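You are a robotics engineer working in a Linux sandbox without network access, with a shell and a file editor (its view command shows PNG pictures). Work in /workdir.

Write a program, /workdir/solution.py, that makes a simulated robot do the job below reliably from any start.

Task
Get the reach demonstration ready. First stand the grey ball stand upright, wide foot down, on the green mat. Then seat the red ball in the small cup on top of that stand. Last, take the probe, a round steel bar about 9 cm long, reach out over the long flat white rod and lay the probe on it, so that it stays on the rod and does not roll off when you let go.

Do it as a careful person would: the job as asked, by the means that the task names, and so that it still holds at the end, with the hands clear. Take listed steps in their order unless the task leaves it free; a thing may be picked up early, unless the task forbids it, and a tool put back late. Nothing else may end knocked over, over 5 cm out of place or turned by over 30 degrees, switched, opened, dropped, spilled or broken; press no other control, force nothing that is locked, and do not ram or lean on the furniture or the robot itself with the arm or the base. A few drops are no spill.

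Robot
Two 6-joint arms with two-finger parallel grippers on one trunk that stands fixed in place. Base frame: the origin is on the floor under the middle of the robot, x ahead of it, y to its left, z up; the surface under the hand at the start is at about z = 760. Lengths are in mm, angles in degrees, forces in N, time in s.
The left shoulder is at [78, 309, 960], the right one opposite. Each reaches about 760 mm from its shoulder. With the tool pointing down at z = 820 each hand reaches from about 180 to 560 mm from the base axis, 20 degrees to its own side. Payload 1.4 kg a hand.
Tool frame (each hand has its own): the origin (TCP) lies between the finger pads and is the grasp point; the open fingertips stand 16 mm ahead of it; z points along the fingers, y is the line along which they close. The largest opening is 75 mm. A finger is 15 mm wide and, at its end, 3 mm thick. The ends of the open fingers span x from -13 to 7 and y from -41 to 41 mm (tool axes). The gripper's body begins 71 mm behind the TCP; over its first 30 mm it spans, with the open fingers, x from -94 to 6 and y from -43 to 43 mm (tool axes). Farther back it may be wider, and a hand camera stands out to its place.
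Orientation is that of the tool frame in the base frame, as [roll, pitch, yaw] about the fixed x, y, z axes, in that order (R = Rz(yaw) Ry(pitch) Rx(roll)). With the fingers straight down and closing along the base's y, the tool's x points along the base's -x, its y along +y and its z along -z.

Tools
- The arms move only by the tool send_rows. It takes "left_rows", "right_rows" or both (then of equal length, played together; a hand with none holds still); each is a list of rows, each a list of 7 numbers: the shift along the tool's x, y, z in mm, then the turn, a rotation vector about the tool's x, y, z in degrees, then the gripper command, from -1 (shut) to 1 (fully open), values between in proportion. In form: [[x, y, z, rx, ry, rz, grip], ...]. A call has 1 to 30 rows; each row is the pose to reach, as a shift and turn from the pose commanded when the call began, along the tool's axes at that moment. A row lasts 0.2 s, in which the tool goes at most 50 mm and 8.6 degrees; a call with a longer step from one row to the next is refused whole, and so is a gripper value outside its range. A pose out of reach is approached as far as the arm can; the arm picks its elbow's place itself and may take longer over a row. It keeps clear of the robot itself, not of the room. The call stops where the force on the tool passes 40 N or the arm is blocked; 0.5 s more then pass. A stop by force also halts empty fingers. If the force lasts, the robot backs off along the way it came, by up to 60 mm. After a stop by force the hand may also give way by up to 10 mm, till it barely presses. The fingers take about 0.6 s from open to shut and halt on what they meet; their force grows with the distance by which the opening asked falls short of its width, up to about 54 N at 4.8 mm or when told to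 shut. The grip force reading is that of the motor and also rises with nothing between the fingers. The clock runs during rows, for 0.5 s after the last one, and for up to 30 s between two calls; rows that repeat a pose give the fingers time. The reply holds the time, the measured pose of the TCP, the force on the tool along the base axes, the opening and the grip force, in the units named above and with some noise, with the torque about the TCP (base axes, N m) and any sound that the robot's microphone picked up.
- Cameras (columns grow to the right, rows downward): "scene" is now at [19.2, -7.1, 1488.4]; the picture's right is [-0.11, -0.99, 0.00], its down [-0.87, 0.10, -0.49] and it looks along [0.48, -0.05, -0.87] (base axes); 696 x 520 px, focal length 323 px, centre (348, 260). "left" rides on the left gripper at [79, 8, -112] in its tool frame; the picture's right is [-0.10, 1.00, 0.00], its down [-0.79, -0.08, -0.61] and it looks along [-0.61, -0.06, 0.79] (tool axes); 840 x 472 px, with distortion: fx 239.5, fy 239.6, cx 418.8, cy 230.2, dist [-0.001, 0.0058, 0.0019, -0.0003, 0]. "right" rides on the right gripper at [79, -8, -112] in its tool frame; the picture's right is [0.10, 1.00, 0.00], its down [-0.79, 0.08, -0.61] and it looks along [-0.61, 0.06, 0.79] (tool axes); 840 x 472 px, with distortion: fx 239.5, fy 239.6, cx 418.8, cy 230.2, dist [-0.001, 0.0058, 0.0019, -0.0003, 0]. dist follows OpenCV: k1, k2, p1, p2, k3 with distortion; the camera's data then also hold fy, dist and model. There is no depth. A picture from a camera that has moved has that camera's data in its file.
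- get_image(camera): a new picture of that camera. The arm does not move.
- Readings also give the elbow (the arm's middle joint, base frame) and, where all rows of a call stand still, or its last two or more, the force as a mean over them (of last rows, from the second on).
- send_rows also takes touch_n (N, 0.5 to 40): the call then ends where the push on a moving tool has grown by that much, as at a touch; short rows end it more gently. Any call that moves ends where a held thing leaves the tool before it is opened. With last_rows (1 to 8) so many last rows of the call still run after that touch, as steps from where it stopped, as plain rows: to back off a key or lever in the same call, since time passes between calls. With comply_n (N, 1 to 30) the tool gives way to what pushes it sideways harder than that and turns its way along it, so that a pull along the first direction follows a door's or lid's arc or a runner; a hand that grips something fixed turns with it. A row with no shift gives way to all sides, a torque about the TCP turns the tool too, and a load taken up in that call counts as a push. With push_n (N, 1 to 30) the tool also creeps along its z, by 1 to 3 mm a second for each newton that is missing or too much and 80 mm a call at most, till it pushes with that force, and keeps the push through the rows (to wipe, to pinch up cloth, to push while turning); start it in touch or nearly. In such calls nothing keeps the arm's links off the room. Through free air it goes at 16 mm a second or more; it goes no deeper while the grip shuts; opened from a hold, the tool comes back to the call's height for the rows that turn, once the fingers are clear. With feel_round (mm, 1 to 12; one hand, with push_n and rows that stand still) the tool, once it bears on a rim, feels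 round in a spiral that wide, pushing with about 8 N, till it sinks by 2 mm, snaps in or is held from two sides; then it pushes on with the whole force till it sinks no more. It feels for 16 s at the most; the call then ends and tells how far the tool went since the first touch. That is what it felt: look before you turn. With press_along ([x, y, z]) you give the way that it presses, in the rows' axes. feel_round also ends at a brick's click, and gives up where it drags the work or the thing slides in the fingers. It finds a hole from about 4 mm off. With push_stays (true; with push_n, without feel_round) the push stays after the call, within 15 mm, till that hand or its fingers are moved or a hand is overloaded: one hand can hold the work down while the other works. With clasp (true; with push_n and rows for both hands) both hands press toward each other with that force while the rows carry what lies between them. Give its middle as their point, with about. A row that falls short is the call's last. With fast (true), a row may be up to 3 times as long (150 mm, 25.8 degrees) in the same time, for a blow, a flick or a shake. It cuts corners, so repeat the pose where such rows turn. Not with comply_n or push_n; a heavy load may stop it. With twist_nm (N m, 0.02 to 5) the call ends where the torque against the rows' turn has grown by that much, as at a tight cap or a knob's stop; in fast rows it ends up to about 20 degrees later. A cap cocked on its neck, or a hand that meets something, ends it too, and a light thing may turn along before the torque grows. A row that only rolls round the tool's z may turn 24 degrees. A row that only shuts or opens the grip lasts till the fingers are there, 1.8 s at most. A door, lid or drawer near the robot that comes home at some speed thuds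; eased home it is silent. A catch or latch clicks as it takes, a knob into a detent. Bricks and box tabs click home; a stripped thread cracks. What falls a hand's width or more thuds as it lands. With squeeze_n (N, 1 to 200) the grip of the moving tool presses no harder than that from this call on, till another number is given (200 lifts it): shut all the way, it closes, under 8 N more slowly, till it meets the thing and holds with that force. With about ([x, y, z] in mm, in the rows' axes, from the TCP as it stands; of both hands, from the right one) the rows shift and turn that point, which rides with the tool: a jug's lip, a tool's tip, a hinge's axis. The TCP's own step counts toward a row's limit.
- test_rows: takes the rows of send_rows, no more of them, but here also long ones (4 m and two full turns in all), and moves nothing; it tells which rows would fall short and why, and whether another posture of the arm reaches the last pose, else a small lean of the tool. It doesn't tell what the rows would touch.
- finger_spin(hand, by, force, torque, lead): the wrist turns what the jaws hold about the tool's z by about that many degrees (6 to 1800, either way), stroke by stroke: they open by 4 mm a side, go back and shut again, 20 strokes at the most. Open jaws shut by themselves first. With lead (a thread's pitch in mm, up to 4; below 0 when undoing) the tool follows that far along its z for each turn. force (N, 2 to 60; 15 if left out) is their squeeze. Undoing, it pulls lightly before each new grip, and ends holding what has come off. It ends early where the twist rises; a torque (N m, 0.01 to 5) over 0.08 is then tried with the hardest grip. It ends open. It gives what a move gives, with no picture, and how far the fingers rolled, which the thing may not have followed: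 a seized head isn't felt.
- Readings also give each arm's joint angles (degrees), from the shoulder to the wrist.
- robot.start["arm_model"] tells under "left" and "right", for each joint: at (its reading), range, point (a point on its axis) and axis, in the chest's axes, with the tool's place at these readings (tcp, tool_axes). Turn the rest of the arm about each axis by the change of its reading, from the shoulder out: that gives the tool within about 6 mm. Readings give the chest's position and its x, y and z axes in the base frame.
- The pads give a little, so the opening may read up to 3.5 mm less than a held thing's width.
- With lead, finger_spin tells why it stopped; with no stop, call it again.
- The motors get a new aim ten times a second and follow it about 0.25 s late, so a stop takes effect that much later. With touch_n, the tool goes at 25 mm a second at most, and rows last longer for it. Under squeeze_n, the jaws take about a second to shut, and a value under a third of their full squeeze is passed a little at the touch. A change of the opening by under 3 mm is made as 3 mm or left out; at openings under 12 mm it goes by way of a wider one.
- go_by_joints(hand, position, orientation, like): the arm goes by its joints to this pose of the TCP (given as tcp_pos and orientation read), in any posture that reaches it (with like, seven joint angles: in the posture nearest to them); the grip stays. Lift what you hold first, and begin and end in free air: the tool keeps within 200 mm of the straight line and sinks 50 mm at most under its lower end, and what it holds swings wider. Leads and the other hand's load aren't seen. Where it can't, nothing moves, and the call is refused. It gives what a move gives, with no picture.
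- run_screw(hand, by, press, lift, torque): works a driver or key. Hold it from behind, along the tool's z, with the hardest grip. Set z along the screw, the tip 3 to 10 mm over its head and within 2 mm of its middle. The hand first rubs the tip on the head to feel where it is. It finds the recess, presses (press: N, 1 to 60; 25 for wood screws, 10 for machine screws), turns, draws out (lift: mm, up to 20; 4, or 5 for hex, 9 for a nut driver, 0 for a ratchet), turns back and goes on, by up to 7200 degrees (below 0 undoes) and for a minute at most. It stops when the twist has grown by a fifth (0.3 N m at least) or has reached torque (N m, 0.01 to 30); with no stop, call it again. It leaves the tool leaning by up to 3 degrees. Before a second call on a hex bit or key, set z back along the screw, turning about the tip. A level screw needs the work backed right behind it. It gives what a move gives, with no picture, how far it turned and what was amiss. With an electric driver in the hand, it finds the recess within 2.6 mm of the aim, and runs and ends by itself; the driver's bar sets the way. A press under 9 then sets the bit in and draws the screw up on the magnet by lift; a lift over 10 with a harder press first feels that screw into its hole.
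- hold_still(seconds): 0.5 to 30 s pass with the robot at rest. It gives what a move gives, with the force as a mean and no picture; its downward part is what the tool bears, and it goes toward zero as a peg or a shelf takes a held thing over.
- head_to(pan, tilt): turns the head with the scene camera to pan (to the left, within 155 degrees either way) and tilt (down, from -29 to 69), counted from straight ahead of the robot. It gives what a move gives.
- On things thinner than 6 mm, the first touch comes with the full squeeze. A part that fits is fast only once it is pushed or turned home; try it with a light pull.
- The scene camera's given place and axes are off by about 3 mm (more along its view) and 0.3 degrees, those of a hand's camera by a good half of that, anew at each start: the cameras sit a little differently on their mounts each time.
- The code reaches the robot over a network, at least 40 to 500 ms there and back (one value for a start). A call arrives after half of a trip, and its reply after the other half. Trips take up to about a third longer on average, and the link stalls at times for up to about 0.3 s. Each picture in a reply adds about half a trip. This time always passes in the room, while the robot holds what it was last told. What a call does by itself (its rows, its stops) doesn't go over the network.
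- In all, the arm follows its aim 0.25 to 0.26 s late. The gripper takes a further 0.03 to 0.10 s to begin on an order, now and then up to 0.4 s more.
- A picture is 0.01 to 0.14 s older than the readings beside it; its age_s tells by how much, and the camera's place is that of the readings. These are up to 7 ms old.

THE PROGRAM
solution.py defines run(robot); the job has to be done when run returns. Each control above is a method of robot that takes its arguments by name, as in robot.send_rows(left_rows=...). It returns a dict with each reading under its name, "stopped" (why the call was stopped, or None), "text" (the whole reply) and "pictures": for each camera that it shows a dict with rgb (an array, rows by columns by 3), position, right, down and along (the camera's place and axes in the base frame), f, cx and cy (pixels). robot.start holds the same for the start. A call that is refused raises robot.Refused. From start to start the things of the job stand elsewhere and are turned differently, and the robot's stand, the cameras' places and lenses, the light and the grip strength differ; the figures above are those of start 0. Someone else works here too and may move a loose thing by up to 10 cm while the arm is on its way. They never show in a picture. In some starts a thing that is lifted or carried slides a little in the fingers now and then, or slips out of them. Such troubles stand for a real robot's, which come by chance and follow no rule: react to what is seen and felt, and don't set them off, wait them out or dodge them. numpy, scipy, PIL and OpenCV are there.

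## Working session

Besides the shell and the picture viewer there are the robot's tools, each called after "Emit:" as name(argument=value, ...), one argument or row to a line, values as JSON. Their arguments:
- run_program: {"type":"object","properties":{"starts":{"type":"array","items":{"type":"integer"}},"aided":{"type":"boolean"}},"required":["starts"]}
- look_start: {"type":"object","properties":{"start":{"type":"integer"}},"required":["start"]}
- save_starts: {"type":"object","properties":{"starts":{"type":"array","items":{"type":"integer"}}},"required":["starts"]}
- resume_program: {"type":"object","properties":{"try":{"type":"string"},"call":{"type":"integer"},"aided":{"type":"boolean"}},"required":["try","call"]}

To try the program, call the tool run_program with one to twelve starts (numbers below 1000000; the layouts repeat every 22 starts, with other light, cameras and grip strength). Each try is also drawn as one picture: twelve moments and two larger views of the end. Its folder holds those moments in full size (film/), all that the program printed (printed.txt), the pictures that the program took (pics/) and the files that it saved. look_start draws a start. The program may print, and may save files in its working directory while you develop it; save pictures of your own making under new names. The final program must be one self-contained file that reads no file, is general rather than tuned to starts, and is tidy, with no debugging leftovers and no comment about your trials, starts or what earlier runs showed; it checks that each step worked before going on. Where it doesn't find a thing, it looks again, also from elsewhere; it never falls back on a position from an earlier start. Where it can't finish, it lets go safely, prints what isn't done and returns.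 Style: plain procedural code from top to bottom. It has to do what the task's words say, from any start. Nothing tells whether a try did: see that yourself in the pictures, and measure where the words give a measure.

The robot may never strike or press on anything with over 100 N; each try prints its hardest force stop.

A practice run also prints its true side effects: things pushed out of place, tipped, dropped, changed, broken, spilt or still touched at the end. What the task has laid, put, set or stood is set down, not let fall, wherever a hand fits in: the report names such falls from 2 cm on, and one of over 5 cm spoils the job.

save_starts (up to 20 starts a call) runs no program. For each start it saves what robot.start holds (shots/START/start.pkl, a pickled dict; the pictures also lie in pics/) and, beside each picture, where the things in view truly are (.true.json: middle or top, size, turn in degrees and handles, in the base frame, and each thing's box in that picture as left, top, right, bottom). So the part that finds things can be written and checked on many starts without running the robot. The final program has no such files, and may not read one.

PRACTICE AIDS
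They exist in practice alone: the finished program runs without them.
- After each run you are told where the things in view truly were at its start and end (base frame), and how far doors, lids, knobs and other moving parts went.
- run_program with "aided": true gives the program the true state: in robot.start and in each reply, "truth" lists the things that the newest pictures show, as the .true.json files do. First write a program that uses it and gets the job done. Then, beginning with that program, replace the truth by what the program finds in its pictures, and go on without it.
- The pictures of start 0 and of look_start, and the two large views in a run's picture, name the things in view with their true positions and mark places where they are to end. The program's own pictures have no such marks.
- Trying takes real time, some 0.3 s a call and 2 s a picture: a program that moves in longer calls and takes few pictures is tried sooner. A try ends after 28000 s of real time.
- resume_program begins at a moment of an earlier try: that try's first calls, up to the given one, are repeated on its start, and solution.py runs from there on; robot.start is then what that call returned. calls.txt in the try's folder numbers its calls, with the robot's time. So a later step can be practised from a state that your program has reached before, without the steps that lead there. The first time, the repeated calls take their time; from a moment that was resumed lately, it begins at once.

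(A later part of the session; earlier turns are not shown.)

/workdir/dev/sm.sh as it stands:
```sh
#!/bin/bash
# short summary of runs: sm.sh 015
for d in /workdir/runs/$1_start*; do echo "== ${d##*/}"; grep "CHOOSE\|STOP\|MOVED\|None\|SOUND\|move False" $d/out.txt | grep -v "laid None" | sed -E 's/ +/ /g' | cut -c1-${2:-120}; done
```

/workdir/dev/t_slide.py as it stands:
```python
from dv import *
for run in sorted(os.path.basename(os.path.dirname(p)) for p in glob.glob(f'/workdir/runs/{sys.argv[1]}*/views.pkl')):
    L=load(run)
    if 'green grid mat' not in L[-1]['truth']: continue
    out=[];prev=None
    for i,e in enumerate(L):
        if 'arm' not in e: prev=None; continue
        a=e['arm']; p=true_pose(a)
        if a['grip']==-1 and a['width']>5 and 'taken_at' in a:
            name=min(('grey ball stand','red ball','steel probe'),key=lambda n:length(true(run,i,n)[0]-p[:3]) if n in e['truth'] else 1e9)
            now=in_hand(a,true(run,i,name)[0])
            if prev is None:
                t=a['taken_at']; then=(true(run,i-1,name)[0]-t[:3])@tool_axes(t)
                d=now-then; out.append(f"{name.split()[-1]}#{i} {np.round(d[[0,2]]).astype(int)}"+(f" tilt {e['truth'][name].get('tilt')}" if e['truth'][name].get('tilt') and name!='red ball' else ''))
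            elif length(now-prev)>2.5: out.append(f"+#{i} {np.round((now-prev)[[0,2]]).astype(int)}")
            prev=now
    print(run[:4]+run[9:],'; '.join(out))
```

Emit:
run_program(
  starts=[16,18,20,39,41,24],
  aided=true,
)

```text
start 16: the program ran to its end; ended at 288 s after 168 calls; force stops 0; side effects: none; picture: runs/015_start16/film.png
truly, at the start (base frame, mm): grey ball stand middle [439.0, 100.0, 793.0], turned -90.0 degrees; green grid mat middle [686.0, -40.0, 761.0], turned -90.0 degrees; red ball middle [483.0, -100.0, 775.0], turned -45.0 degrees; ball stand cup top [437.0, 100.0, 819.0], turned -90.0 degrees; steel probe middle [650.0, -365.0, 768.0], turned -173.0 degrees; white rod middle [367.0, -199.0, 764.0], turned 84.0 degrees; blue cube middle [570.0, 550.0, 775.0], turned -79.0 degrees; esc key middle [457.0, -499.0, 793.0], slid to -0.0 (shut 0.0, open 3.0); media web key middle [485.0, -490.0, 793.0], slid to -0.0 (shut 0.0, open 1.0); grave key middle [437.0, -509.0, 791.0], slid to -0.0 (shut 0.0, open 3.0); tab key middle [422.0, -522.0, 790.0], slid to -0.0 (shut 0.0, open 3.0); caps key middle [406.0, -532.0, 788.0], slid to -0.0 (shut 0.0, open 3.0); media mail key middle [493.0, -507.0, 793.0], slid to -0.0 (shut 0.0, open 1.0); one key middle [446.0, -526.0, 791.0], slid to -0.0 (shut 0.0, open 3.0); shift key middle [392.0, -545.0, 787.0], slid to -0.0 (shut 0.0, open 3.0); ctrl key middle [371.0, -547.0, 785.0], slid to -0.0 (shut 0.0, open 3.0)
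truly, at the end (base frame, mm): grey ball stand middle [508.0, 25.0, 794.0], turned -90.0 degrees; green grid mat middle [686.0, -40.0, 761.0], turned -90.0 degrees; red ball middle [508.0, 25.0, 834.0], turned -59.0 degrees; ball stand cup top [508.0, 25.0, 820.0], turned -90.0 degrees; steel probe middle [364.0, -195.0, 770.0], turned -95.0 degrees; white rod middle [366.0, -199.0, 764.0], turned 84.0 degrees; ctrl key middle [371.0, -547.0, 785.0], slid to -0.0 (shut 0.0, open 3.0); fn key middle [383.0, -571.0, 785.0], slid to -0.0 (shut 0.0, open 3.0); shift key middle [392.0, -545.0, 787.0], slid to -0.0 (shut 0.0, open 3.0); caps key middle [406.0, -532.0, 788.0], slid to -0.0 (shut 0.0, open 3.0); alt key middle [394.0, -592.0, 785.0], slid to -0.0 (shut 0.0, open 3.0); letter z key middle [405.0, -573.0, 787.0], slid to -0.0 (shut 0.0, open 3.0); tab key middle [422.0, -522.0, 790.0], slid to -0.0 (shut 0.0, open 3.0); letter a key middle [418.0, -556.0, 788.0], slid to -0.0 (shut 0.0, open 3.0); letter x key middle [414.0, -590.0, 787.0], slid to -0.0 (shut 0.0, open 3.0); letter q key middle [433.0, -543.0, 790.0], slid to -0.0 (shut 0.0, open 3.0)
truly, parts that move: esc key slides from 0 (shut) to 3 (open) mm: -0 at the start, -0 to -0 on the way, -0 at the end; media web key slides from 0 (shut) to 1 (open) mm: -0 at the start, -0 to -0 on the way, -0 at the end; grave key slides from 0 (shut) to 3 (open) mm: -0 at the start, -0 to -0 on the way, -0 at the end; tab key slides from 0 (shut) to 3 (open) mm: -0 at the start, -0 to -0 on the way, -0 at the end; caps key slides from 0 (shut) to 3 (open) mm: -0 at the start, -0 to -0 on the way, -0 at the end; media mail key slides from 0 (shut) to 1 (open) mm: -0 at the start, -0 to -0 on the way, -0 at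 the end; one key slides from 0 (shut) to 3 (open) mm: -0 at the start, -0 to -0 on the way, -0 at the end; shift key slides from 0 (shut) to 3 (open) mm: -0 at the start, -0 to -0 on the way, -0 at the end
Done: stand on the mat, ball in the cup, probe on the rod
t 287.6 pics 37 tries 4 stops 0

start 18: the program ran to its end; ended at 240 s after 179 calls; force stops 0; side effects: none; picture: runs/015_start18/film.png
truly, at the start (base frame, mm): grey ball stand middle [439.0, 150.0, 793.0], turned -90.0 degrees; green grid mat middle [686.0, 10.0, 761.0], turned -90.0 degrees; red ball middle [582.0, 104.0, 775.0], turned -164.0 degrees; ball stand cup top [437.0, 150.0, 819.0], turned -90.0 degrees; steel probe middle [630.0, -252.0, 768.0], turned 74.0 degrees; white rod middle [380.0, -100.0, 764.0], turned -90.0 degrees; esc key middle [457.0, -449.0, 793.0], slid to -0.0 (shut 0.0, open 3.0); blue cube middle [570.0, 600.0, 775.0], turned -79.0 degrees; grave key middle [437.0, -459.0, 791.0], slid to -0.0 (shut 0.0, open 3.0); media web key middle [485.0, -440.0, 793.0], slid to -0.0 (shut 0.0, open 1.0); tab key middle [422.0, -472.0, 790.0], slid to -0.0 (shut 0.0, open 3.0); caps key middle [406.0, -482.0, 788.0], slid to -0.0 (shut 0.0, open 3.0); one key middle [446.0, -476.0, 791.0], slid to -0.0 (shut 0.0, open 3.0); ctrl key middle [371.0, -497.0, 785.0], slid to -0.0 (shut 0.0, open 3.0); shift key middle [392.0, -495.0, 787.0], slid to -0.0 (shut 0.0, open 3.0); media mail key middle [493.0, -457.0, 793.0], slid to -0.0 (shut 0.0, open 1.0)
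truly, at the end (base frame, mm): grey ball stand middle [507.0, 3.0, 794.0], turned -103.0 degrees; green grid mat middle [686.0, 10.0, 761.0], turned -90.0 degrees; red ball middle [507.0, 3.0, 834.0], turned -166.0 degrees; ball stand cup top [507.0, 3.0, 820.0], turned -103.0 degrees; steel probe middle [371.0, -109.0, 770.0], turned 90.0 degrees; white rod middle [377.0, -100.0, 764.0], turned -90.0 degrees; ctrl key middle [371.0, -497.0, 785.0], slid to -0.0 (shut 0.0, open 3.0); fn key middle [383.0, -521.0, 785.0], slid to -0.0 (shut 0.0, open 3.0); shift key middle [392.0, -495.0, 787.0], slid to -0.0 (shut 0.0, open 3.0); alt key middle [394.0, -542.0, 785.0], slid to -0.0 (shut 0.0, open 3.0); caps key middle [406.0, -482.0, 788.0], slid to -0.0 (shut 0.0, open 3.0); letter z key middle [405.0, -523.0, 787.0], slid to -0.0 (shut 0.0, open 3.0); letter a key middle [418.0, -506.0, 788.0], slid to -0.0 (shut 0.0, open 3.0); letter x key middle [414.0, -540.0, 787.0], slid to -0.0 (shut 0.0, open 3.0); tab key middle [422.0, -472.0, 790.0], slid to -0.0 (shut 0.0, open 3.0); letter s key middle [427.0, -523.0, 788.0], slid to -0.0 (shut 0.0, open 3.0)
truly, parts that move: esc key slides from 0 (shut) to 3 (open) mm: -0 at the start, -0 to -0 on the way, -0 at the end; grave key slides from 0 (shut) to 3 (open) mm: -0 at the start, -0 to -0 on the way, -0 at the end; media web key slides from 0 (shut) to 1 (open) mm: -0 at the start, -0 to -0 on the way, -0 at the end; tab key slides from 0 (shut) to 3 (open) mm: -0 at the start, -0 to -0 on the way, -0 at the end; caps key slides from 0 (shut) to 3 (open) mm: -0 at the start, -0 to -0 on the way, -0 at the end; one key slides from 0 (shut) to 3 (open) mm: -0 at the start, -0 to -0 on the way, -0 at the end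; ctrl key slides from 0 (shut) to 3 (open) mm: -0 at the start, -0 to -0 on the way, -0 at the end; shift key slides from 0 (shut) to 3 (open) mm: -0 at the start, -0 to -0 on the way, -0 at the end
Done: stand on the mat, ball in the cup, probe on the rod
t 240.1 pics 43 tries 4 stops 0

start 20: the program ran to its end; ended at 289 s after 195 calls; force stops 0; side effects: none; picture: runs/015_start20/film.png
truly, at the start (base frame, mm): grey ball stand middle [439.0, 300.0, 793.0], turned -90.0 degrees; green grid mat middle [686.0, 160.0, 761.0], turned -90.0 degrees; red ball middle [513.0, 220.0, 775.0], turned 28.0 degrees; ball stand cup top [437.0, 300.0, 819.0], turned -90.0 degrees; steel probe middle [555.0, -220.0, 768.0], turned 0.0 degrees; white rod middle [373.0, 163.0, 764.0], turned 91.0 degrees; paper letter x middle [548.0, 387.0, 762.0], turned -90.0 degrees; grave key middle [437.0, -309.0, 791.0], slid to -0.0 (shut 0.0, open 3.0); esc key middle [457.0, -299.0, 793.0], slid to -0.0 (shut 0.0, open 3.0); tab key middle [422.0, -322.0, 790.0], slid to -0.0 (shut 0.0, open 3.0); media web key middle [485.0, -290.0, 793.0], slid to -0.0 (shut 0.0, open 1.0); caps key middle [406.0, -332.0, 788.0], slid to -0.0 (shut 0.0, open 3.0); ctrl key middle [371.0, -347.0, 785.0], slid to -0.0 (shut 0.0, open 3.0); shift key middle [392.0, -345.0, 787.0], slid to -0.0 (shut 0.0, open 3.0); one key middle [446.0, -326.0, 791.0], slid to -0.0 (shut 0.0, open 3.0); media mail key middle [493.0, -307.0, 793.0], slid to -0.0 (shut 0.0, open 1.0)
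truly, at the end (base frame, mm): grey ball stand middle [635.0, 256.0, 794.0], turned -73.0 degrees; green grid mat middle [686.0, 160.0, 761.0], turned -90.0 degrees; red ball middle [635.0, 256.0, 834.0], turned 51.0 degrees; ball stand cup top [635.0, 256.0, 820.0], turned -73.0 degrees; steel probe middle [369.0, 91.0, 770.0], turned 92.0 degrees; white rod middle [372.0, 164.0, 764.0], turned 91.0 degrees; alt key middle [394.0, -392.0, 785.0], slid to -0.0 (shut 0.0, open 3.0); fn key middle [383.0, -371.0, 785.0], slid to -0.0 (shut 0.0, open 3.0); ctrl key middle [371.0, -347.0, 785.0], slid to -0.0 (shut 0.0, open 3.0); space key middle [429.0, -462.0, 785.0], slid to -0.0 (shut 0.0, open 3.0); letter x key middle [414.0, -390.0, 787.0], slid to -0.0 (shut 0.0, open 3.0); letter z key middle [405.0, -373.0, 787.0], slid to -0.0 (shut 0.0, open 3.0); letter c key middle [423.0, -407.0, 787.0], slid to -0.0 (shut 0.0, open 3.0); shift key middle [392.0, -345.0, 787.0], slid to -0.0 (shut 0.0, open 3.0); letter v key middle [431.0, -424.0, 787.0], slid to -0.0 (shut 0.0, open 3.0); letter b key middle [440.0, -441.0, 787.0], slid to -0.0 (shut 0.0, open 3.0)
truly, parts that move: grave key slides from 0 (shut) to 3 (open) mm: -0 at the start, -0 to -0 on the way, -0 at the end; esc key slides from 0 (shut) to 3 (open) mm: -0 at the start, -0 to -0 on the way, -0 at the end; tab key slides from 0 (shut) to 3 (open) mm: -0 at the start, -0 to -0 on the way, -0 at the end; media web key slides from 0 (shut) to 1 (open) mm: -0 at the start, -0 to -0 on the way, -0 at the end; caps key slides from 0 (shut) to 3 (open) mm: -0 at the start, -0 to -0 on the way, -0 at the end; ctrl key slides from 0 (shut) to 3 (open) mm: -0 at the start, -0 to -0 on the way, -0 at the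 end; shift key slides from 0 (shut) to 3 (open) mm: -0 at the start, -0 to -0 on the way, -0 at the end; one key slides from 0 (shut) to 3 (open) mm: -0 at the start, -0 to -0 on the way, -0 at the end
Done: stand on the mat, ball in the cup, probe on the rod
t 288.9 pics 46 tries 4 stops 0

start 39: the program ran to its end; ended at 2 s after 3 calls; force stops 0; side effects: none; picture: runs/015_start39/film.png
truly, at the start (base frame, mm): grey ball stand middle [240.0, 452.0, 793.0], turned -45.0 degrees; green grid mat middle [513.0, 528.0, 761.0], turned -45.0 degrees; red ball middle [435.0, 432.0, 775.0], turned -11.0 degrees; ball stand cup top [238.0, 450.0, 819.0], turned -45.0 degrees; steel probe middle [621.0, 255.0, 768.0], turned -4.0 degrees; white rod middle [322.0, 244.0, 764.0], turned -49.0 degrees; paper letter x middle [255.0, 590.0, 762.0], turned -45.0 degrees
truly, at the end (base frame, mm): grey ball stand middle [240.0, 452.0, 793.0], turned -45.0 degrees; green grid mat middle [513.0, 528.0, 761.0], turned -45.0 degrees; red ball middle [435.0, 432.0, 775.0], turned -11.0 degrees; ball stand cup top [238.0, 450.0, 819.0], turned -45.0 degrees; steel probe middle [621.0, 255.0, 768.0], turned -4.0 degrees; white rod middle [322.0, 244.0, 764.0], turned -49.0 degrees; paper letter x middle [255.0, 590.0, 762.0], turned -45.0 degrees
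The robot refused a call: it found no way there; nothing moved
Not done: stand on the mat, ball in the cup, probe on the rod
t 1.1 pics 1 tries 0 stops 0

start 41: the program ran to its end; ended at 190 s after 131 calls; force stops 0; side effects: none; picture: runs/015_start41/film.png
truly, at the start (base frame, mm): grey ball stand middle [204.0, 487.0, 793.0], turned -45.0 degrees; green grid mat middle [478.0, 563.0, 761.0], turned -45.0 degrees; red ball middle [310.0, 507.0, 775.0], turned 70.0 degrees; steel probe middle [530.0, 177.0, 768.0], turned -16.0 degrees; white rod middle [331.0, 222.0, 764.0], turned 124.0 degrees; paper letter x middle [220.0, 625.0, 762.0], turned -45.0 degrees; black notched shim middle [476.0, 616.0, 764.0], turned -45.0 degrees; aluminium profile post middle [631.0, 470.0, 840.0], turned -43.0 degrees; ctrl key middle [614.0, -18.0, 785.0], slid to -0.0 (shut 0.0, open 3.0); caps key middle [629.0, 17.0, 788.0], slid to -0.0 (shut 0.0, open 3.0); shift key middle [627.0, -2.0, 787.0], slid to -0.0 (shut 0.0, open 3.0); tab key middle [632.0, 36.0, 790.0], slid to -0.0 (shut 0.0, open 3.0); grave key middle [634.0, 55.0, 791.0], slid to -0.0 (shut 0.0, open 3.0); esc key middle [641.0, 76.0, 793.0], slid to -0.0 (shut 0.0, open 3.0); one key middle [652.0, 49.0, 791.0], slid to -0.0 (shut 0.0, open 3.0); black notched shim middle [535.0, 675.0, 764.0], turned -45.0 degrees
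truly, at the end (base frame, mm): grey ball stand middle [418.0, 369.0, 794.0], turned -60.0 degrees; green grid mat middle [478.0, 563.0, 761.0], turned -45.0 degrees; red ball middle [418.0, 369.0, 834.0], turned 84.0 degrees; ball stand cup top [418.0, 369.0, 820.0], turned -60.0 degrees; steel probe middle [334.0, 212.0, 770.0], turned -56.0 degrees; white rod middle [331.0, 222.0, 764.0], turned 124.0 degrees; paper letter x middle [220.0, 625.0, 762.0], turned -45.0 degrees
truly, parts that move: ctrl key slides from 0 (shut) to 3 (open) mm: -0 at the start, -0 to -0 on the way, -0 at the end; caps key slides from 0 (shut) to 3 (open) mm: -0 at the start, -0 to -0 on the way, -0 at the end; shift key slides from 0 (shut) to 3 (open) mm: -0 at the start, -0 to -0 on the way, -0 at the end; tab key slides from 0 (shut) to 3 (open) mm: -0 at the start, -0 to -0 on the way, -0 at the end; grave key slides from 0 (shut) to 3 (open) mm: -0 at the start, -0 to -0 on the way, -0 at the end; esc key slides from 0 (shut) to 3 (open) mm: -0 at the start, -0 to -0 on the way, -0 at the end; one key slides from 0 (shut) to 3 (open) mm: -0 at the start, -0 to -0 on the way, -0 at the end; media web key slides from 0 (shut) to 1 (open) mm: -0 at the start, -0 to -0 on the way, -0 at the end
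Done: stand on the mat, ball in the cup, probe on the rod
t 189.7 pics 32 tries 3 stops 0

start 24: the program ran to its end; ended at 268 s after 175 calls; force stops 0; side effects: none; picture: runs/015_start24/film.png
truly, at the start (base frame, mm): grey ball stand middle [439.0, 100.0, 793.0], turned -90.0 degrees; green grid mat middle [686.0, -40.0, 761.0], turned -90.0 degrees; red ball middle [591.0, 70.0, 775.0], turned -172.0 degrees; ball stand cup top [437.0, 100.0, 819.0], turned -90.0 degrees; steel probe middle [658.0, -302.0, 768.0], turned 60.0 degrees; white rod middle [307.0, -132.0, 764.0], turned -100.0 degrees; esc key middle [457.0, -499.0, 793.0], slid to -0.0 (shut 0.0, open 3.0); media web key middle [485.0, -490.0, 793.0], slid to -0.0 (shut 0.0, open 1.0); grave key middle [437.0, -509.0, 791.0], slid to -0.0 (shut 0.0, open 3.0); tab key middle [422.0, -522.0, 790.0], slid to -0.0 (shut 0.0, open 3.0); caps key middle [406.0, -532.0, 788.0], slid to -0.0 (shut 0.0, open 3.0); media mail key middle [493.0, -507.0, 793.0], slid to -0.0 (shut 0.0, open 1.0); one key middle [446.0, -526.0, 791.0], slid to -0.0 (shut 0.0, open 3.0); shift key middle [392.0, -545.0, 787.0], slid to -0.0 (shut 0.0, open 3.0); blue cube middle [570.0, 550.0, 775.0], turned -79.0 degrees; ctrl key middle [371.0, -547.0, 785.0], slid to -0.0 (shut 0.0, open 3.0)
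truly, at the end (base frame, mm): grey ball stand middle [511.0, -26.0, 794.0], turned -107.0 degrees; green grid mat middle [686.0, -40.0, 761.0], turned -90.0 degrees; red ball middle [511.0, -26.0, 834.0], turned 175.0 degrees; ball stand cup top [511.0, -26.0, 820.0], turned -107.0 degrees; steel probe middle [309.0, -107.0, 770.0], turned 80.0 degrees; white rod middle [307.0, -132.0, 764.0], turned -100.0 degrees; ctrl key middle [371.0, -547.0, 785.0], slid to -0.0 (shut 0.0, open 3.0); fn key middle [383.0, -571.0, 785.0], slid to -0.0 (shut 0.0, open 3.0); shift key middle [392.0, -545.0, 787.0], slid to -0.0 (shut 0.0, open 3.0); caps key middle [406.0, -532.0, 788.0], slid to -0.0 (shut 0.0, open 3.0); alt key middle [394.0, -592.0, 785.0], slid to -0.0 (shut 0.0, open 3.0); letter z key middle [405.0, -573.0, 787.0], slid to -0.0 (shut 0.0, open 3.0); tab key middle [422.0, -522.0, 790.0], slid to -0.0 (shut 0.0, open 3.0); letter a key middle [418.0, -556.0, 788.0], slid to -0.0 (shut 0.0, open 3.0); letter x key middle [414.0, -590.0, 787.0], slid to -0.0 (shut 0.0, open 3.0); letter s key middle [427.0, -573.0, 788.0], slid to -0.0 (shut 0.0, open 3.0)
truly, parts that move: esc key slides from 0 (shut) to 3 (open) mm: -0 at the start, -0 to -0 on the way, -0 at the end; media web key slides from 0 (shut) to 1 (open) mm: -0 at the start, -0 to -0 on the way, -0 at the end; grave key slides from 0 (shut) to 3 (open) mm: -0 at the start, -0 to -0 on the way, -0 at the end; tab key slides from 0 (shut) to 3 (open) mm: -0 at the start, -0 to -0 on the way, -0 at the end; caps key slides from 0 (shut) to 3 (open) mm: -0 at the start, -0 to -0 on the way, -0 at the end; media mail key slides from 0 (shut) to 1 (open) mm: -0 at the start, -0 to -0 on the way,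 -0 at the end; one key slides from 0 (shut) to 3 (open) mm: -0 at the start, -0 to -0 on the way, -0 at the end; shift key slides from 0 (shut) to 3 (open) mm: -0 at the start, -0 to -0 on the way, -0 at the end
Done: stand on the mat, ball in the cup, probe on the rod
t 267.9 pics 41 tries 3 stops 0
```

```bash
cd /workdir/dev; ./sm.sh 015; python t_slide.py 015
```

```text
== 015_start16
 70.7 CHOOSE left [440.7 104.4 806.6 -30. 15. 0. ] [511.4 29.3 808.9 -30. 15. 0. ]
 115.1 CHOOSE left [484.1 -92.8 783.9 -45. 30. 0. ] [509.4 32.2 842.1 -60. 20. 0. ]
 191.6 CHOOSE right [ 648.6 -361. 777.4 8. 30. -4. ] [ 367.7 -178. 780.4 84.4 30. 0. ]
 217.5 CHOOSE right [ 707.4 -383.2 776.3 8. 45. -4. ] [ 367.6 -179.2 779.3 84.4 45. 0. ]
== 015_start18
 76.3 CHOOSE left [440.6 153.8 806.7 -30. 20. 0. ] [515. 7.8 809.1 -30. 20. 0. ]
 83.7 stand#23 None
 90.7 CHOOSE left [442.5 221.7 806.1 -15. 20. 0. ] [517.3 8.6 809.1 -30. 20. 0. ]
 130.6 CHOOSE left [586.4 110.2 784. -30. 25. 0. ] [508.5 8.6 842.2 -30. 25. 0. ]
 180.0 CHOOSE right [ 633.9 -251.4 779.2 74. 15. -12. ] [ 379.7 -106.2 780.3 90.4 15. 0. ]
== 015_start20
 106.7 CHOOSE left [436.6 297.7 807. 0. 25. 0. ] [626.8 252.5 809.1 0. 25. 0. ]
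 114.7 stand#28 None
 122.9 CHOOSE left [422. 387.1 806.1 0. 25. 0. ] [629.4 254.3 809.1 0. 25. 0. ]
 177.9 CHOOSE left [514.3 220.3 783. 0. 5. 0. ] [625.5 252.3 842.1 30. 30. 0. ]
 224.1 CHOOSE right [ 553.7 -220.5 776.3 0. 15. 0. ] [372.5 94.8 780.3 91.2 15. 0. ]
== 015_start24
 95.8 CHOOSE right [439.9 100.6 806.8 45. 25. 0. ] [513.2 -24.5 809.1 30. 25. 0. ]
 141.7 CHOOSE left [591.9 73.5 783.9 -15. 30. 0. ] [506. -26.1 842.1 -15. 30. 0. ]
 202.5 CHOOSE right [ 658.4 -305. 779.3 60. 30. -12. ] [ 308.4 -101.2 780.4 80. 30. 0. ]
== 015_start39
== 015_start41
 56.9 CHOOSE left [210.9 485.9 805.4 30. 0. 0. ] [427.1 367.6 807.6 15. 0. 0. ]
 96.4 CHOOSE left [319.5 508. 782.5 45. 0. 0. ] [426.3 367.6 840.7 60. 0. 0. ]
 140.3 CHOOSE left [538.2 175.3 776. 344. 10. 0. ] [342.8 208.9 780. 303.2 10. 0. ]
015_16 stand#19 [1 0] tilt 3; ball#26 [-1  0]; probe#34 [-2  3] tilt 99
015_18 stand#28 [ 2 -2] tilt 1; ball#34 [-2  1]; probe#40 [-1  1] tilt 9
015_20 stand#33 [ 1 -2] tilt 1; ball#38 [ 0 -1]; probe#43 [0 0] tilt 7
015_24 stand#28 [0 0] tilt 2; ball#33 [ 0 -1]; probe#38 [0 1] tilt 12
015_39 
015_41 stand#19 [1 0] tilt 4; ball#24 [-1  0]; probe#29 [0 1] tilt 14
```

```bash
cd /workdir/dev && cat src/p1_head.py && cat src/p4_move.py
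```

```text
"""Set up the reach demonstration: stand on the mat, ball in its cup, probe on the rod.

The scene camera finds the things roughly. The arms' readings are off by millimetres and
degrees, so every hand picture is first fitted to the mat's edges and grid, which tells where
the hand truly is, and the thing is then measured in that same picture.

Lengths are in mm and angles in degrees. A pose is [x, y, z, yaw, pitch, roll] of the TCP: all
angles 0 is fingers down with the hand camera on the robot's side, and pitch points them ahead.
"""
import cv2
import numpy as np
from scipy import ndimage
from scipy.spatial.transform import Rotation

# The things
TABLE_Z = 760.0
MAT_Z = TABLE_Z + 3
MAT_HALF = np.array([225.0, 151.0])
GRID_PITCH = 10.04
GRID_PHASE = np.array([0.5, 0.0])
FOOT_R, COLUMN_R, STAND_H = 26.0, 12.0, 62.0
BALL_R = 12.5
SEAT_H = STAND_H + 8.7
PROBE_R, PROBE_HALF = 8.0, 44.0
ROD_HALF, ROD_FLOOR_Z, ROD_TOP_Z = 227.0, TABLE_Z + 4, TABLE_Z + 8

# The robot
SIDE = {"left": 1, "right": -1}
PLATE_HALF = np.array([195.0, 510.0])
SHOULDER_Z = 960.0
UPPER_ARM, FOREARM, FOREARM_BEND = 264.0, 252.24, 13.76
WRIST_LINK = 74.0
WRIST_TO_TCP = np.array([44.0, 0.0, 166.3])
FINGERS_DOWN = np.diag([-1.0, 1.0, -1.0])
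JOINT_LOW = np.array([-145.0, -85.0, FOREARM_BEND, -88.0, -88.0, -118.0])
JOINT_HIGH = np.array([145.0, 115.0, 175.0, 88.0, 88.0, 118.0])
JOINT_FRICTION = np.array([0.22, 0.75, 0.35, 0.2, 0.3, 0.22])
FULL_OPENING = 75.0
TIP_AHEAD = 16.0
TIP_CORNER = np.array([6.5, 39.3, TIP_AHEAD])
HAND_SPHERES = [[85, 0, -118, 26], [35, 0, -130, 16], [-20, -25, -85, 26], [-20, 25, -85, 26], [-65, -18, -88, 30],
                [-65, 18, -88, 30], [-44, 0, -130, 36], [-44, 0, -175, 42], [-95, 0, -180, 38], [-44, 0, -235, 45]]

# The way of working
TUCKED_REACH, TUCKED_Z = 240.0, 1000.0
HOVER = 90.0
CELL, TALLEST = 8.0, 175.0
ROUNDS = 14
STEPS = {"stand on the mat": ["stand"], "ball in the cup": ["stand", "ball"], "probe on the rod": ["probe", "rod"]}

# For each grip: the opening before it, the thing's width, how far the fingertips dip below the gripped
# point, how exact the hand has to be, how often it may look on its way in, how far it lifts the thing
# at least, how far it presses on in setting it down, and how far it then opens.
STAND_GRIP = {"opening": 75, "width": 24, "dip": 16, "tolerance": 3.0, "looks": 5, "lift": 18, "press": 4, "release": 51}
BALL_GRIP = {"opening": 55, "width": 25, "dip": 9, "tolerance": 2.2, "looks": 5, "lift": 18, "press": 0, "release": 20}
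PROBE_GRIP = {"opening": 40, "width": 16, "dip": 9, "tolerance": 3.0, "looks": 2, "lift": 28, "press": 3, "release": 7}


# ---------------------------------------------------------------- geometry

def turn(axis, degrees):
    """Rotation matrix, or an array of them, about the axis "x", "y" or "z"."""
    angle = np.radians(np.asarray(degrees, float))
    k = "xyz".index(axis)
    i, j = (k + 1) % 3, (k + 2) % 3
    m = np.zeros(angle.shape + (3, 3))
    m[..., k, k] = 1
    m[..., i, i] = m[..., j, j] = np.cos(angle)
    m[..., j, i] = np.sin(angle)
    m[..., i, j] = -np.sin(angle)
    return m


def wrap(degrees, period=360.0):
    return (degrees + period / 2) % period - period / 2


def bearing(vector):
    return np.degrees(np.arctan2(vector[..., 1], vector[..., 0]))


def toward(degrees):
    """Level unit vector in that direction."""
    return turn("z", degrees)[..., 0]


def length(vector):
    return np.linalg.norm(vector, axis=-1)


def from_segment(points, start, end):
    """Distance of points from the line between start and end."""
    run, offset = end - start, points - start
    share = np.clip((offset * run).sum(-1) / ((run * run).sum(-1) + 1e-9), 0, 1)
    return length(offset - share[..., None] * run)


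def tool_axes(pose):
    return turn("z", pose[..., 3]) @ turn("x", pose[..., 5]) @ turn("y", -pose[..., 4]) @ FINGERS_DOWN


def pose_from(place, axes):
    yaw, roll, pitch = Rotation.from_matrix(axes @ FINGERS_DOWN).as_euler("ZXY", degrees=True)
    return np.r_[place, yaw, -pitch, roll]


def shifted(pose, shift):
    moved = np.array(pose, float)
    moved[..., :3] += shift
    return moved


def arm_base(hand):
    return np.array([60.0, 300.0 * SIDE[hand], SHOULDER_Z])


def forward(hand, joints):
    """TCP, tool axes and the axis of each of the six joints."""
    links = [(arm_base(hand), "z", 0), ([20, 0, 0], "y", 0), ([0, 0, UPPER_ARM], "y", -90),
             ([245, 0, 60], "y", -90), ([0, 0, -WRIST_LINK], "x", 0), ([0, 0, 0], "z", 0)]
    place, frame, axes = np.zeros(joints.shape[:-1] + (3,)), np.eye(3), []
    for k, (link, axis, zero) in enumerate(links):
        place = place + frame @ np.array(link, float)
        frame = frame @ turn(axis, joints[..., k] + zero)
        axes.append(frame[..., "xyz".index(axis)])
    frame = frame @ FINGERS_DOWN
    return place + frame @ WRIST_TO_TCP, frame, np.stack(axes, -2)


def inverse(hand, place, axes):
    """Joint angles with the elbow up. Out of reach, the elbow comes out beyond its limit."""
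    wrist = place - axes @ WRIST_TO_TCP - arm_base(hand)
    heading = bearing(wrist)
    m = turn("z", -heading) @ axes @ FINGERS_DOWN
    lean = np.arctan2(m[..., 0, 2], m[..., 2, 2])
    sideways = -np.arcsin(np.clip(m[..., 1, 2], -1, 1))
    spin = np.arctan2(m[..., 1, 0], m[..., 1, 1])
    out = length(wrist[..., :2]) - 20 + WRIST_LINK * np.sin(lean)
    up = wrist[..., 2] + WRIST_LINK * np.cos(lean)
    span = np.hypot(out, up)
    bend = np.arccos(np.clip((span ** 2 - UPPER_ARM ** 2 - FOREARM ** 2) / (2 * UPPER_ARM * FOREARM), -1, 1))
    shoulder = np.arctan2(out, up) - np.arctan2(FOREARM * np.sin(bend), UPPER_ARM + FOREARM * np.cos(bend))
    elbow = bend + np.radians(FOREARM_BEND)
    joints = np.degrees(np.stack([shoulder, elbow, lean - shoulder - elbow + np.pi, sideways, spin], -1))
    joints[..., 1] -= np.maximum(span - UPPER_ARM - FOREARM, 0)
    return np.concatenate([heading[..., None], joints], -1)


def joint_room(joints):
    """Degrees left to the nearest joint limit; the elbow has to stay well bent."""
    room = np.minimum(joints - JOINT_LOW, JOINT_HIGH - joints)
    room[..., 2] = (room[..., 2] - 8) / 3
    return room.min(-1)


# ---------------------------------------------------------------- moving

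def between(hand, start, end, shares):
    """Poses at these shares of the way from one pose to another, swinging round the arm's base."""
    base, ends = arm_base(hand), []
    for pose in (start, end):
        out = pose[..., :2] - base[:2]
        ends.append(np.stack([length(out), bearing(out), pose[..., 2], wrap(pose[..., 3] - bearing(out)),
                              pose[..., 4], pose[..., 5]], -1)[..., None, :])
    reach, heading, z, yaw, pitch, roll = np.moveaxis(ends[0] + np.asarray(shares)[:, None] * (ends[1] - ends[0]), -1, 0)
    place = base + reach[..., None] * toward(heading)
    return np.stack([place[..., 0], place[..., 1], z, yaw + heading, pitch, roll], -1)


def drawn_back(pose, distance):
    return shifted(pose, -distance * tool_axes(pose)[..., 2])


def tucked(hand, heading):
    """The pose, high up and near the arm's base, in which it can swing round freely."""
    place = arm_base(hand) + TUCKED_REACH * toward(heading)
    return np.stack([place[..., 0], place[..., 1], 0 * heading + TUCKED_Z, heading, 0 * heading, 0 * heading], -1)


def tucked_for(hand, pose):
    return tucked(hand, bearing(pose[..., :3] - arm_base(hand)))


def drive(arm, commands):
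    """Send rows that command these joint angles in turn. Tells whether the arm went unhindered."""
    hand, rows_at = arm["hand"], [arm["command"]]
    for command in commands:
        (here, there), axes, _ = forward(hand, np.array([rows_at[-1], command]))
        angle = np.degrees(Rotation.from_matrix(axes[0].T @ axes[1]).magnitude())
        rows_at += list(np.linspace(rows_at[-1], command, 2 + int(max(length(there - here) / 46, angle / 8)))[1:])
    for first in range(0, len(rows_at) - 1, 30):
        part = np.array(rows_at[first:first + 31])
        place, axes, _ = forward(hand, part)
        turns = Rotation.from_matrix(axes[0].T @ axes[1:]).as_rotvec(degrees=True)
        rows = np.c_[(place[1:] - place[0]) @ axes[0], turns, np.full(len(turns), arm["grip"])]
        reply = arm["robot"].send_rows(**{hand + "_rows": rows.tolist()})
        read(arm, reply)
        arm["command"] = arm["joints"] if reply["stopped"] else part[-1]
        if reply["stopped"]:
            return False
    return True


def move(arm, *poses, pace=30.0):
    """Go through these true poses at up to pace mm a row, each joint led by as much as its friction takes."""
    path = [true_pose(arm)]
    for pose in poses:
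        steps = max(length(pose[:3] - path[-1][:3]) / pace, length(wrap(pose[3:] - path[-1][3:])) / 6)
        shares = (1 - np.cos(np.linspace(0, np.pi, 3 + int(1.5 * steps))[1:])) / 2
        path += list(between(arm["hand"], path[-1], pose, shares))
    joints = joints_for(arm, np.array(path))
    if joint_room(joints[1:]).min() < min(joint_room(joints[0]), 0) - 2:
        return False
    lead, commands = arm["command"] - arm["joints"], []
    for before, after in zip(joints, joints[1:]):
        lead = np.clip(lead + 5 * (after - before), -JOINT_FRICTION, JOINT_FRICTION)
        commands.append(after + lead)
    return drive(arm, commands)


def settle(arm, pose, tolerance, tries=6):
    """Nudge the soft joints till the hand is that near the true pose. Tells whether it got there."""
    goal = joints_for(arm, pose)
    for _ in range(tries):
        if length(true_pose(arm)[:3] - pose[:3]) < tolerance:
            break
        way = np.sign(goal - arm["joints"])
        lead = np.clip(way * (arm["command"] - arm["joints"]), 0.8 * JOINT_FRICTION, 2.5 * JOINT_FRICTION)
        command = np.where(np.abs(goal - arm["joints"]) > 0.07, goal + way * lead, arm["command"])
        if not drive(arm, np.linspace(arm["command"], command, 4)[1:]):
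            return False
    return length(true_pose(arm)[:3] - pose[:3]) < tolerance


def set_opening(arm, opening):
    arm["grip"] = 2 * opening / FULL_OPENING - 1
    return drive(arm, [arm["command"]])


def swing(arm, heading):
    """Go by the joints to the tucked pose at that heading."""
    hand, side = arm["hand"], SIDE[arm["hand"]]
    pose = tucked(hand, np.array(heading))
    joints = inverse(hand, pose[:3], tool_axes(pose))
    like = [-side * joints[0], joints[1], 0, joints[2], joints[3], 90 + side * joints[4], side * joints[5]]
    orientation = Rotation.from_matrix(tool_axes(pose)).as_euler("xyz", degrees=True)
    reply = arm["robot"].go_by_joints(hand=hand, position=pose[:3].tolist(), orientation=orientation.tolist(),
                                      like=[float(angle) for angle in like])
    read(arm, reply)
    arm["command"] = arm["joints"] if reply["stopped"] else joints


def reach_out(arm, pose):
    """From a tucked pose, go to a true pose over the table."""
    swing(arm, bearing(pose[:3] - arm_base(arm["hand"])))
    return move(arm, pose, pace=40.0)


def withdraw(arm):
    """Draw the hand back along its fingers, then up and in to its tucked pose."""
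    pose = true_pose(arm)
    if pose[2] < TUCKED_Z - 70:
        move(arm, drawn_back(pose, np.clip(TABLE_Z + 150 - pose[2], 10, HOVER)), pace=20.0)
        move(arm, tucked_for(arm["hand"], pose), pace=40.0)
    if arm["grip"] < 1:
        set_opening(arm, FULL_OPENING)
```

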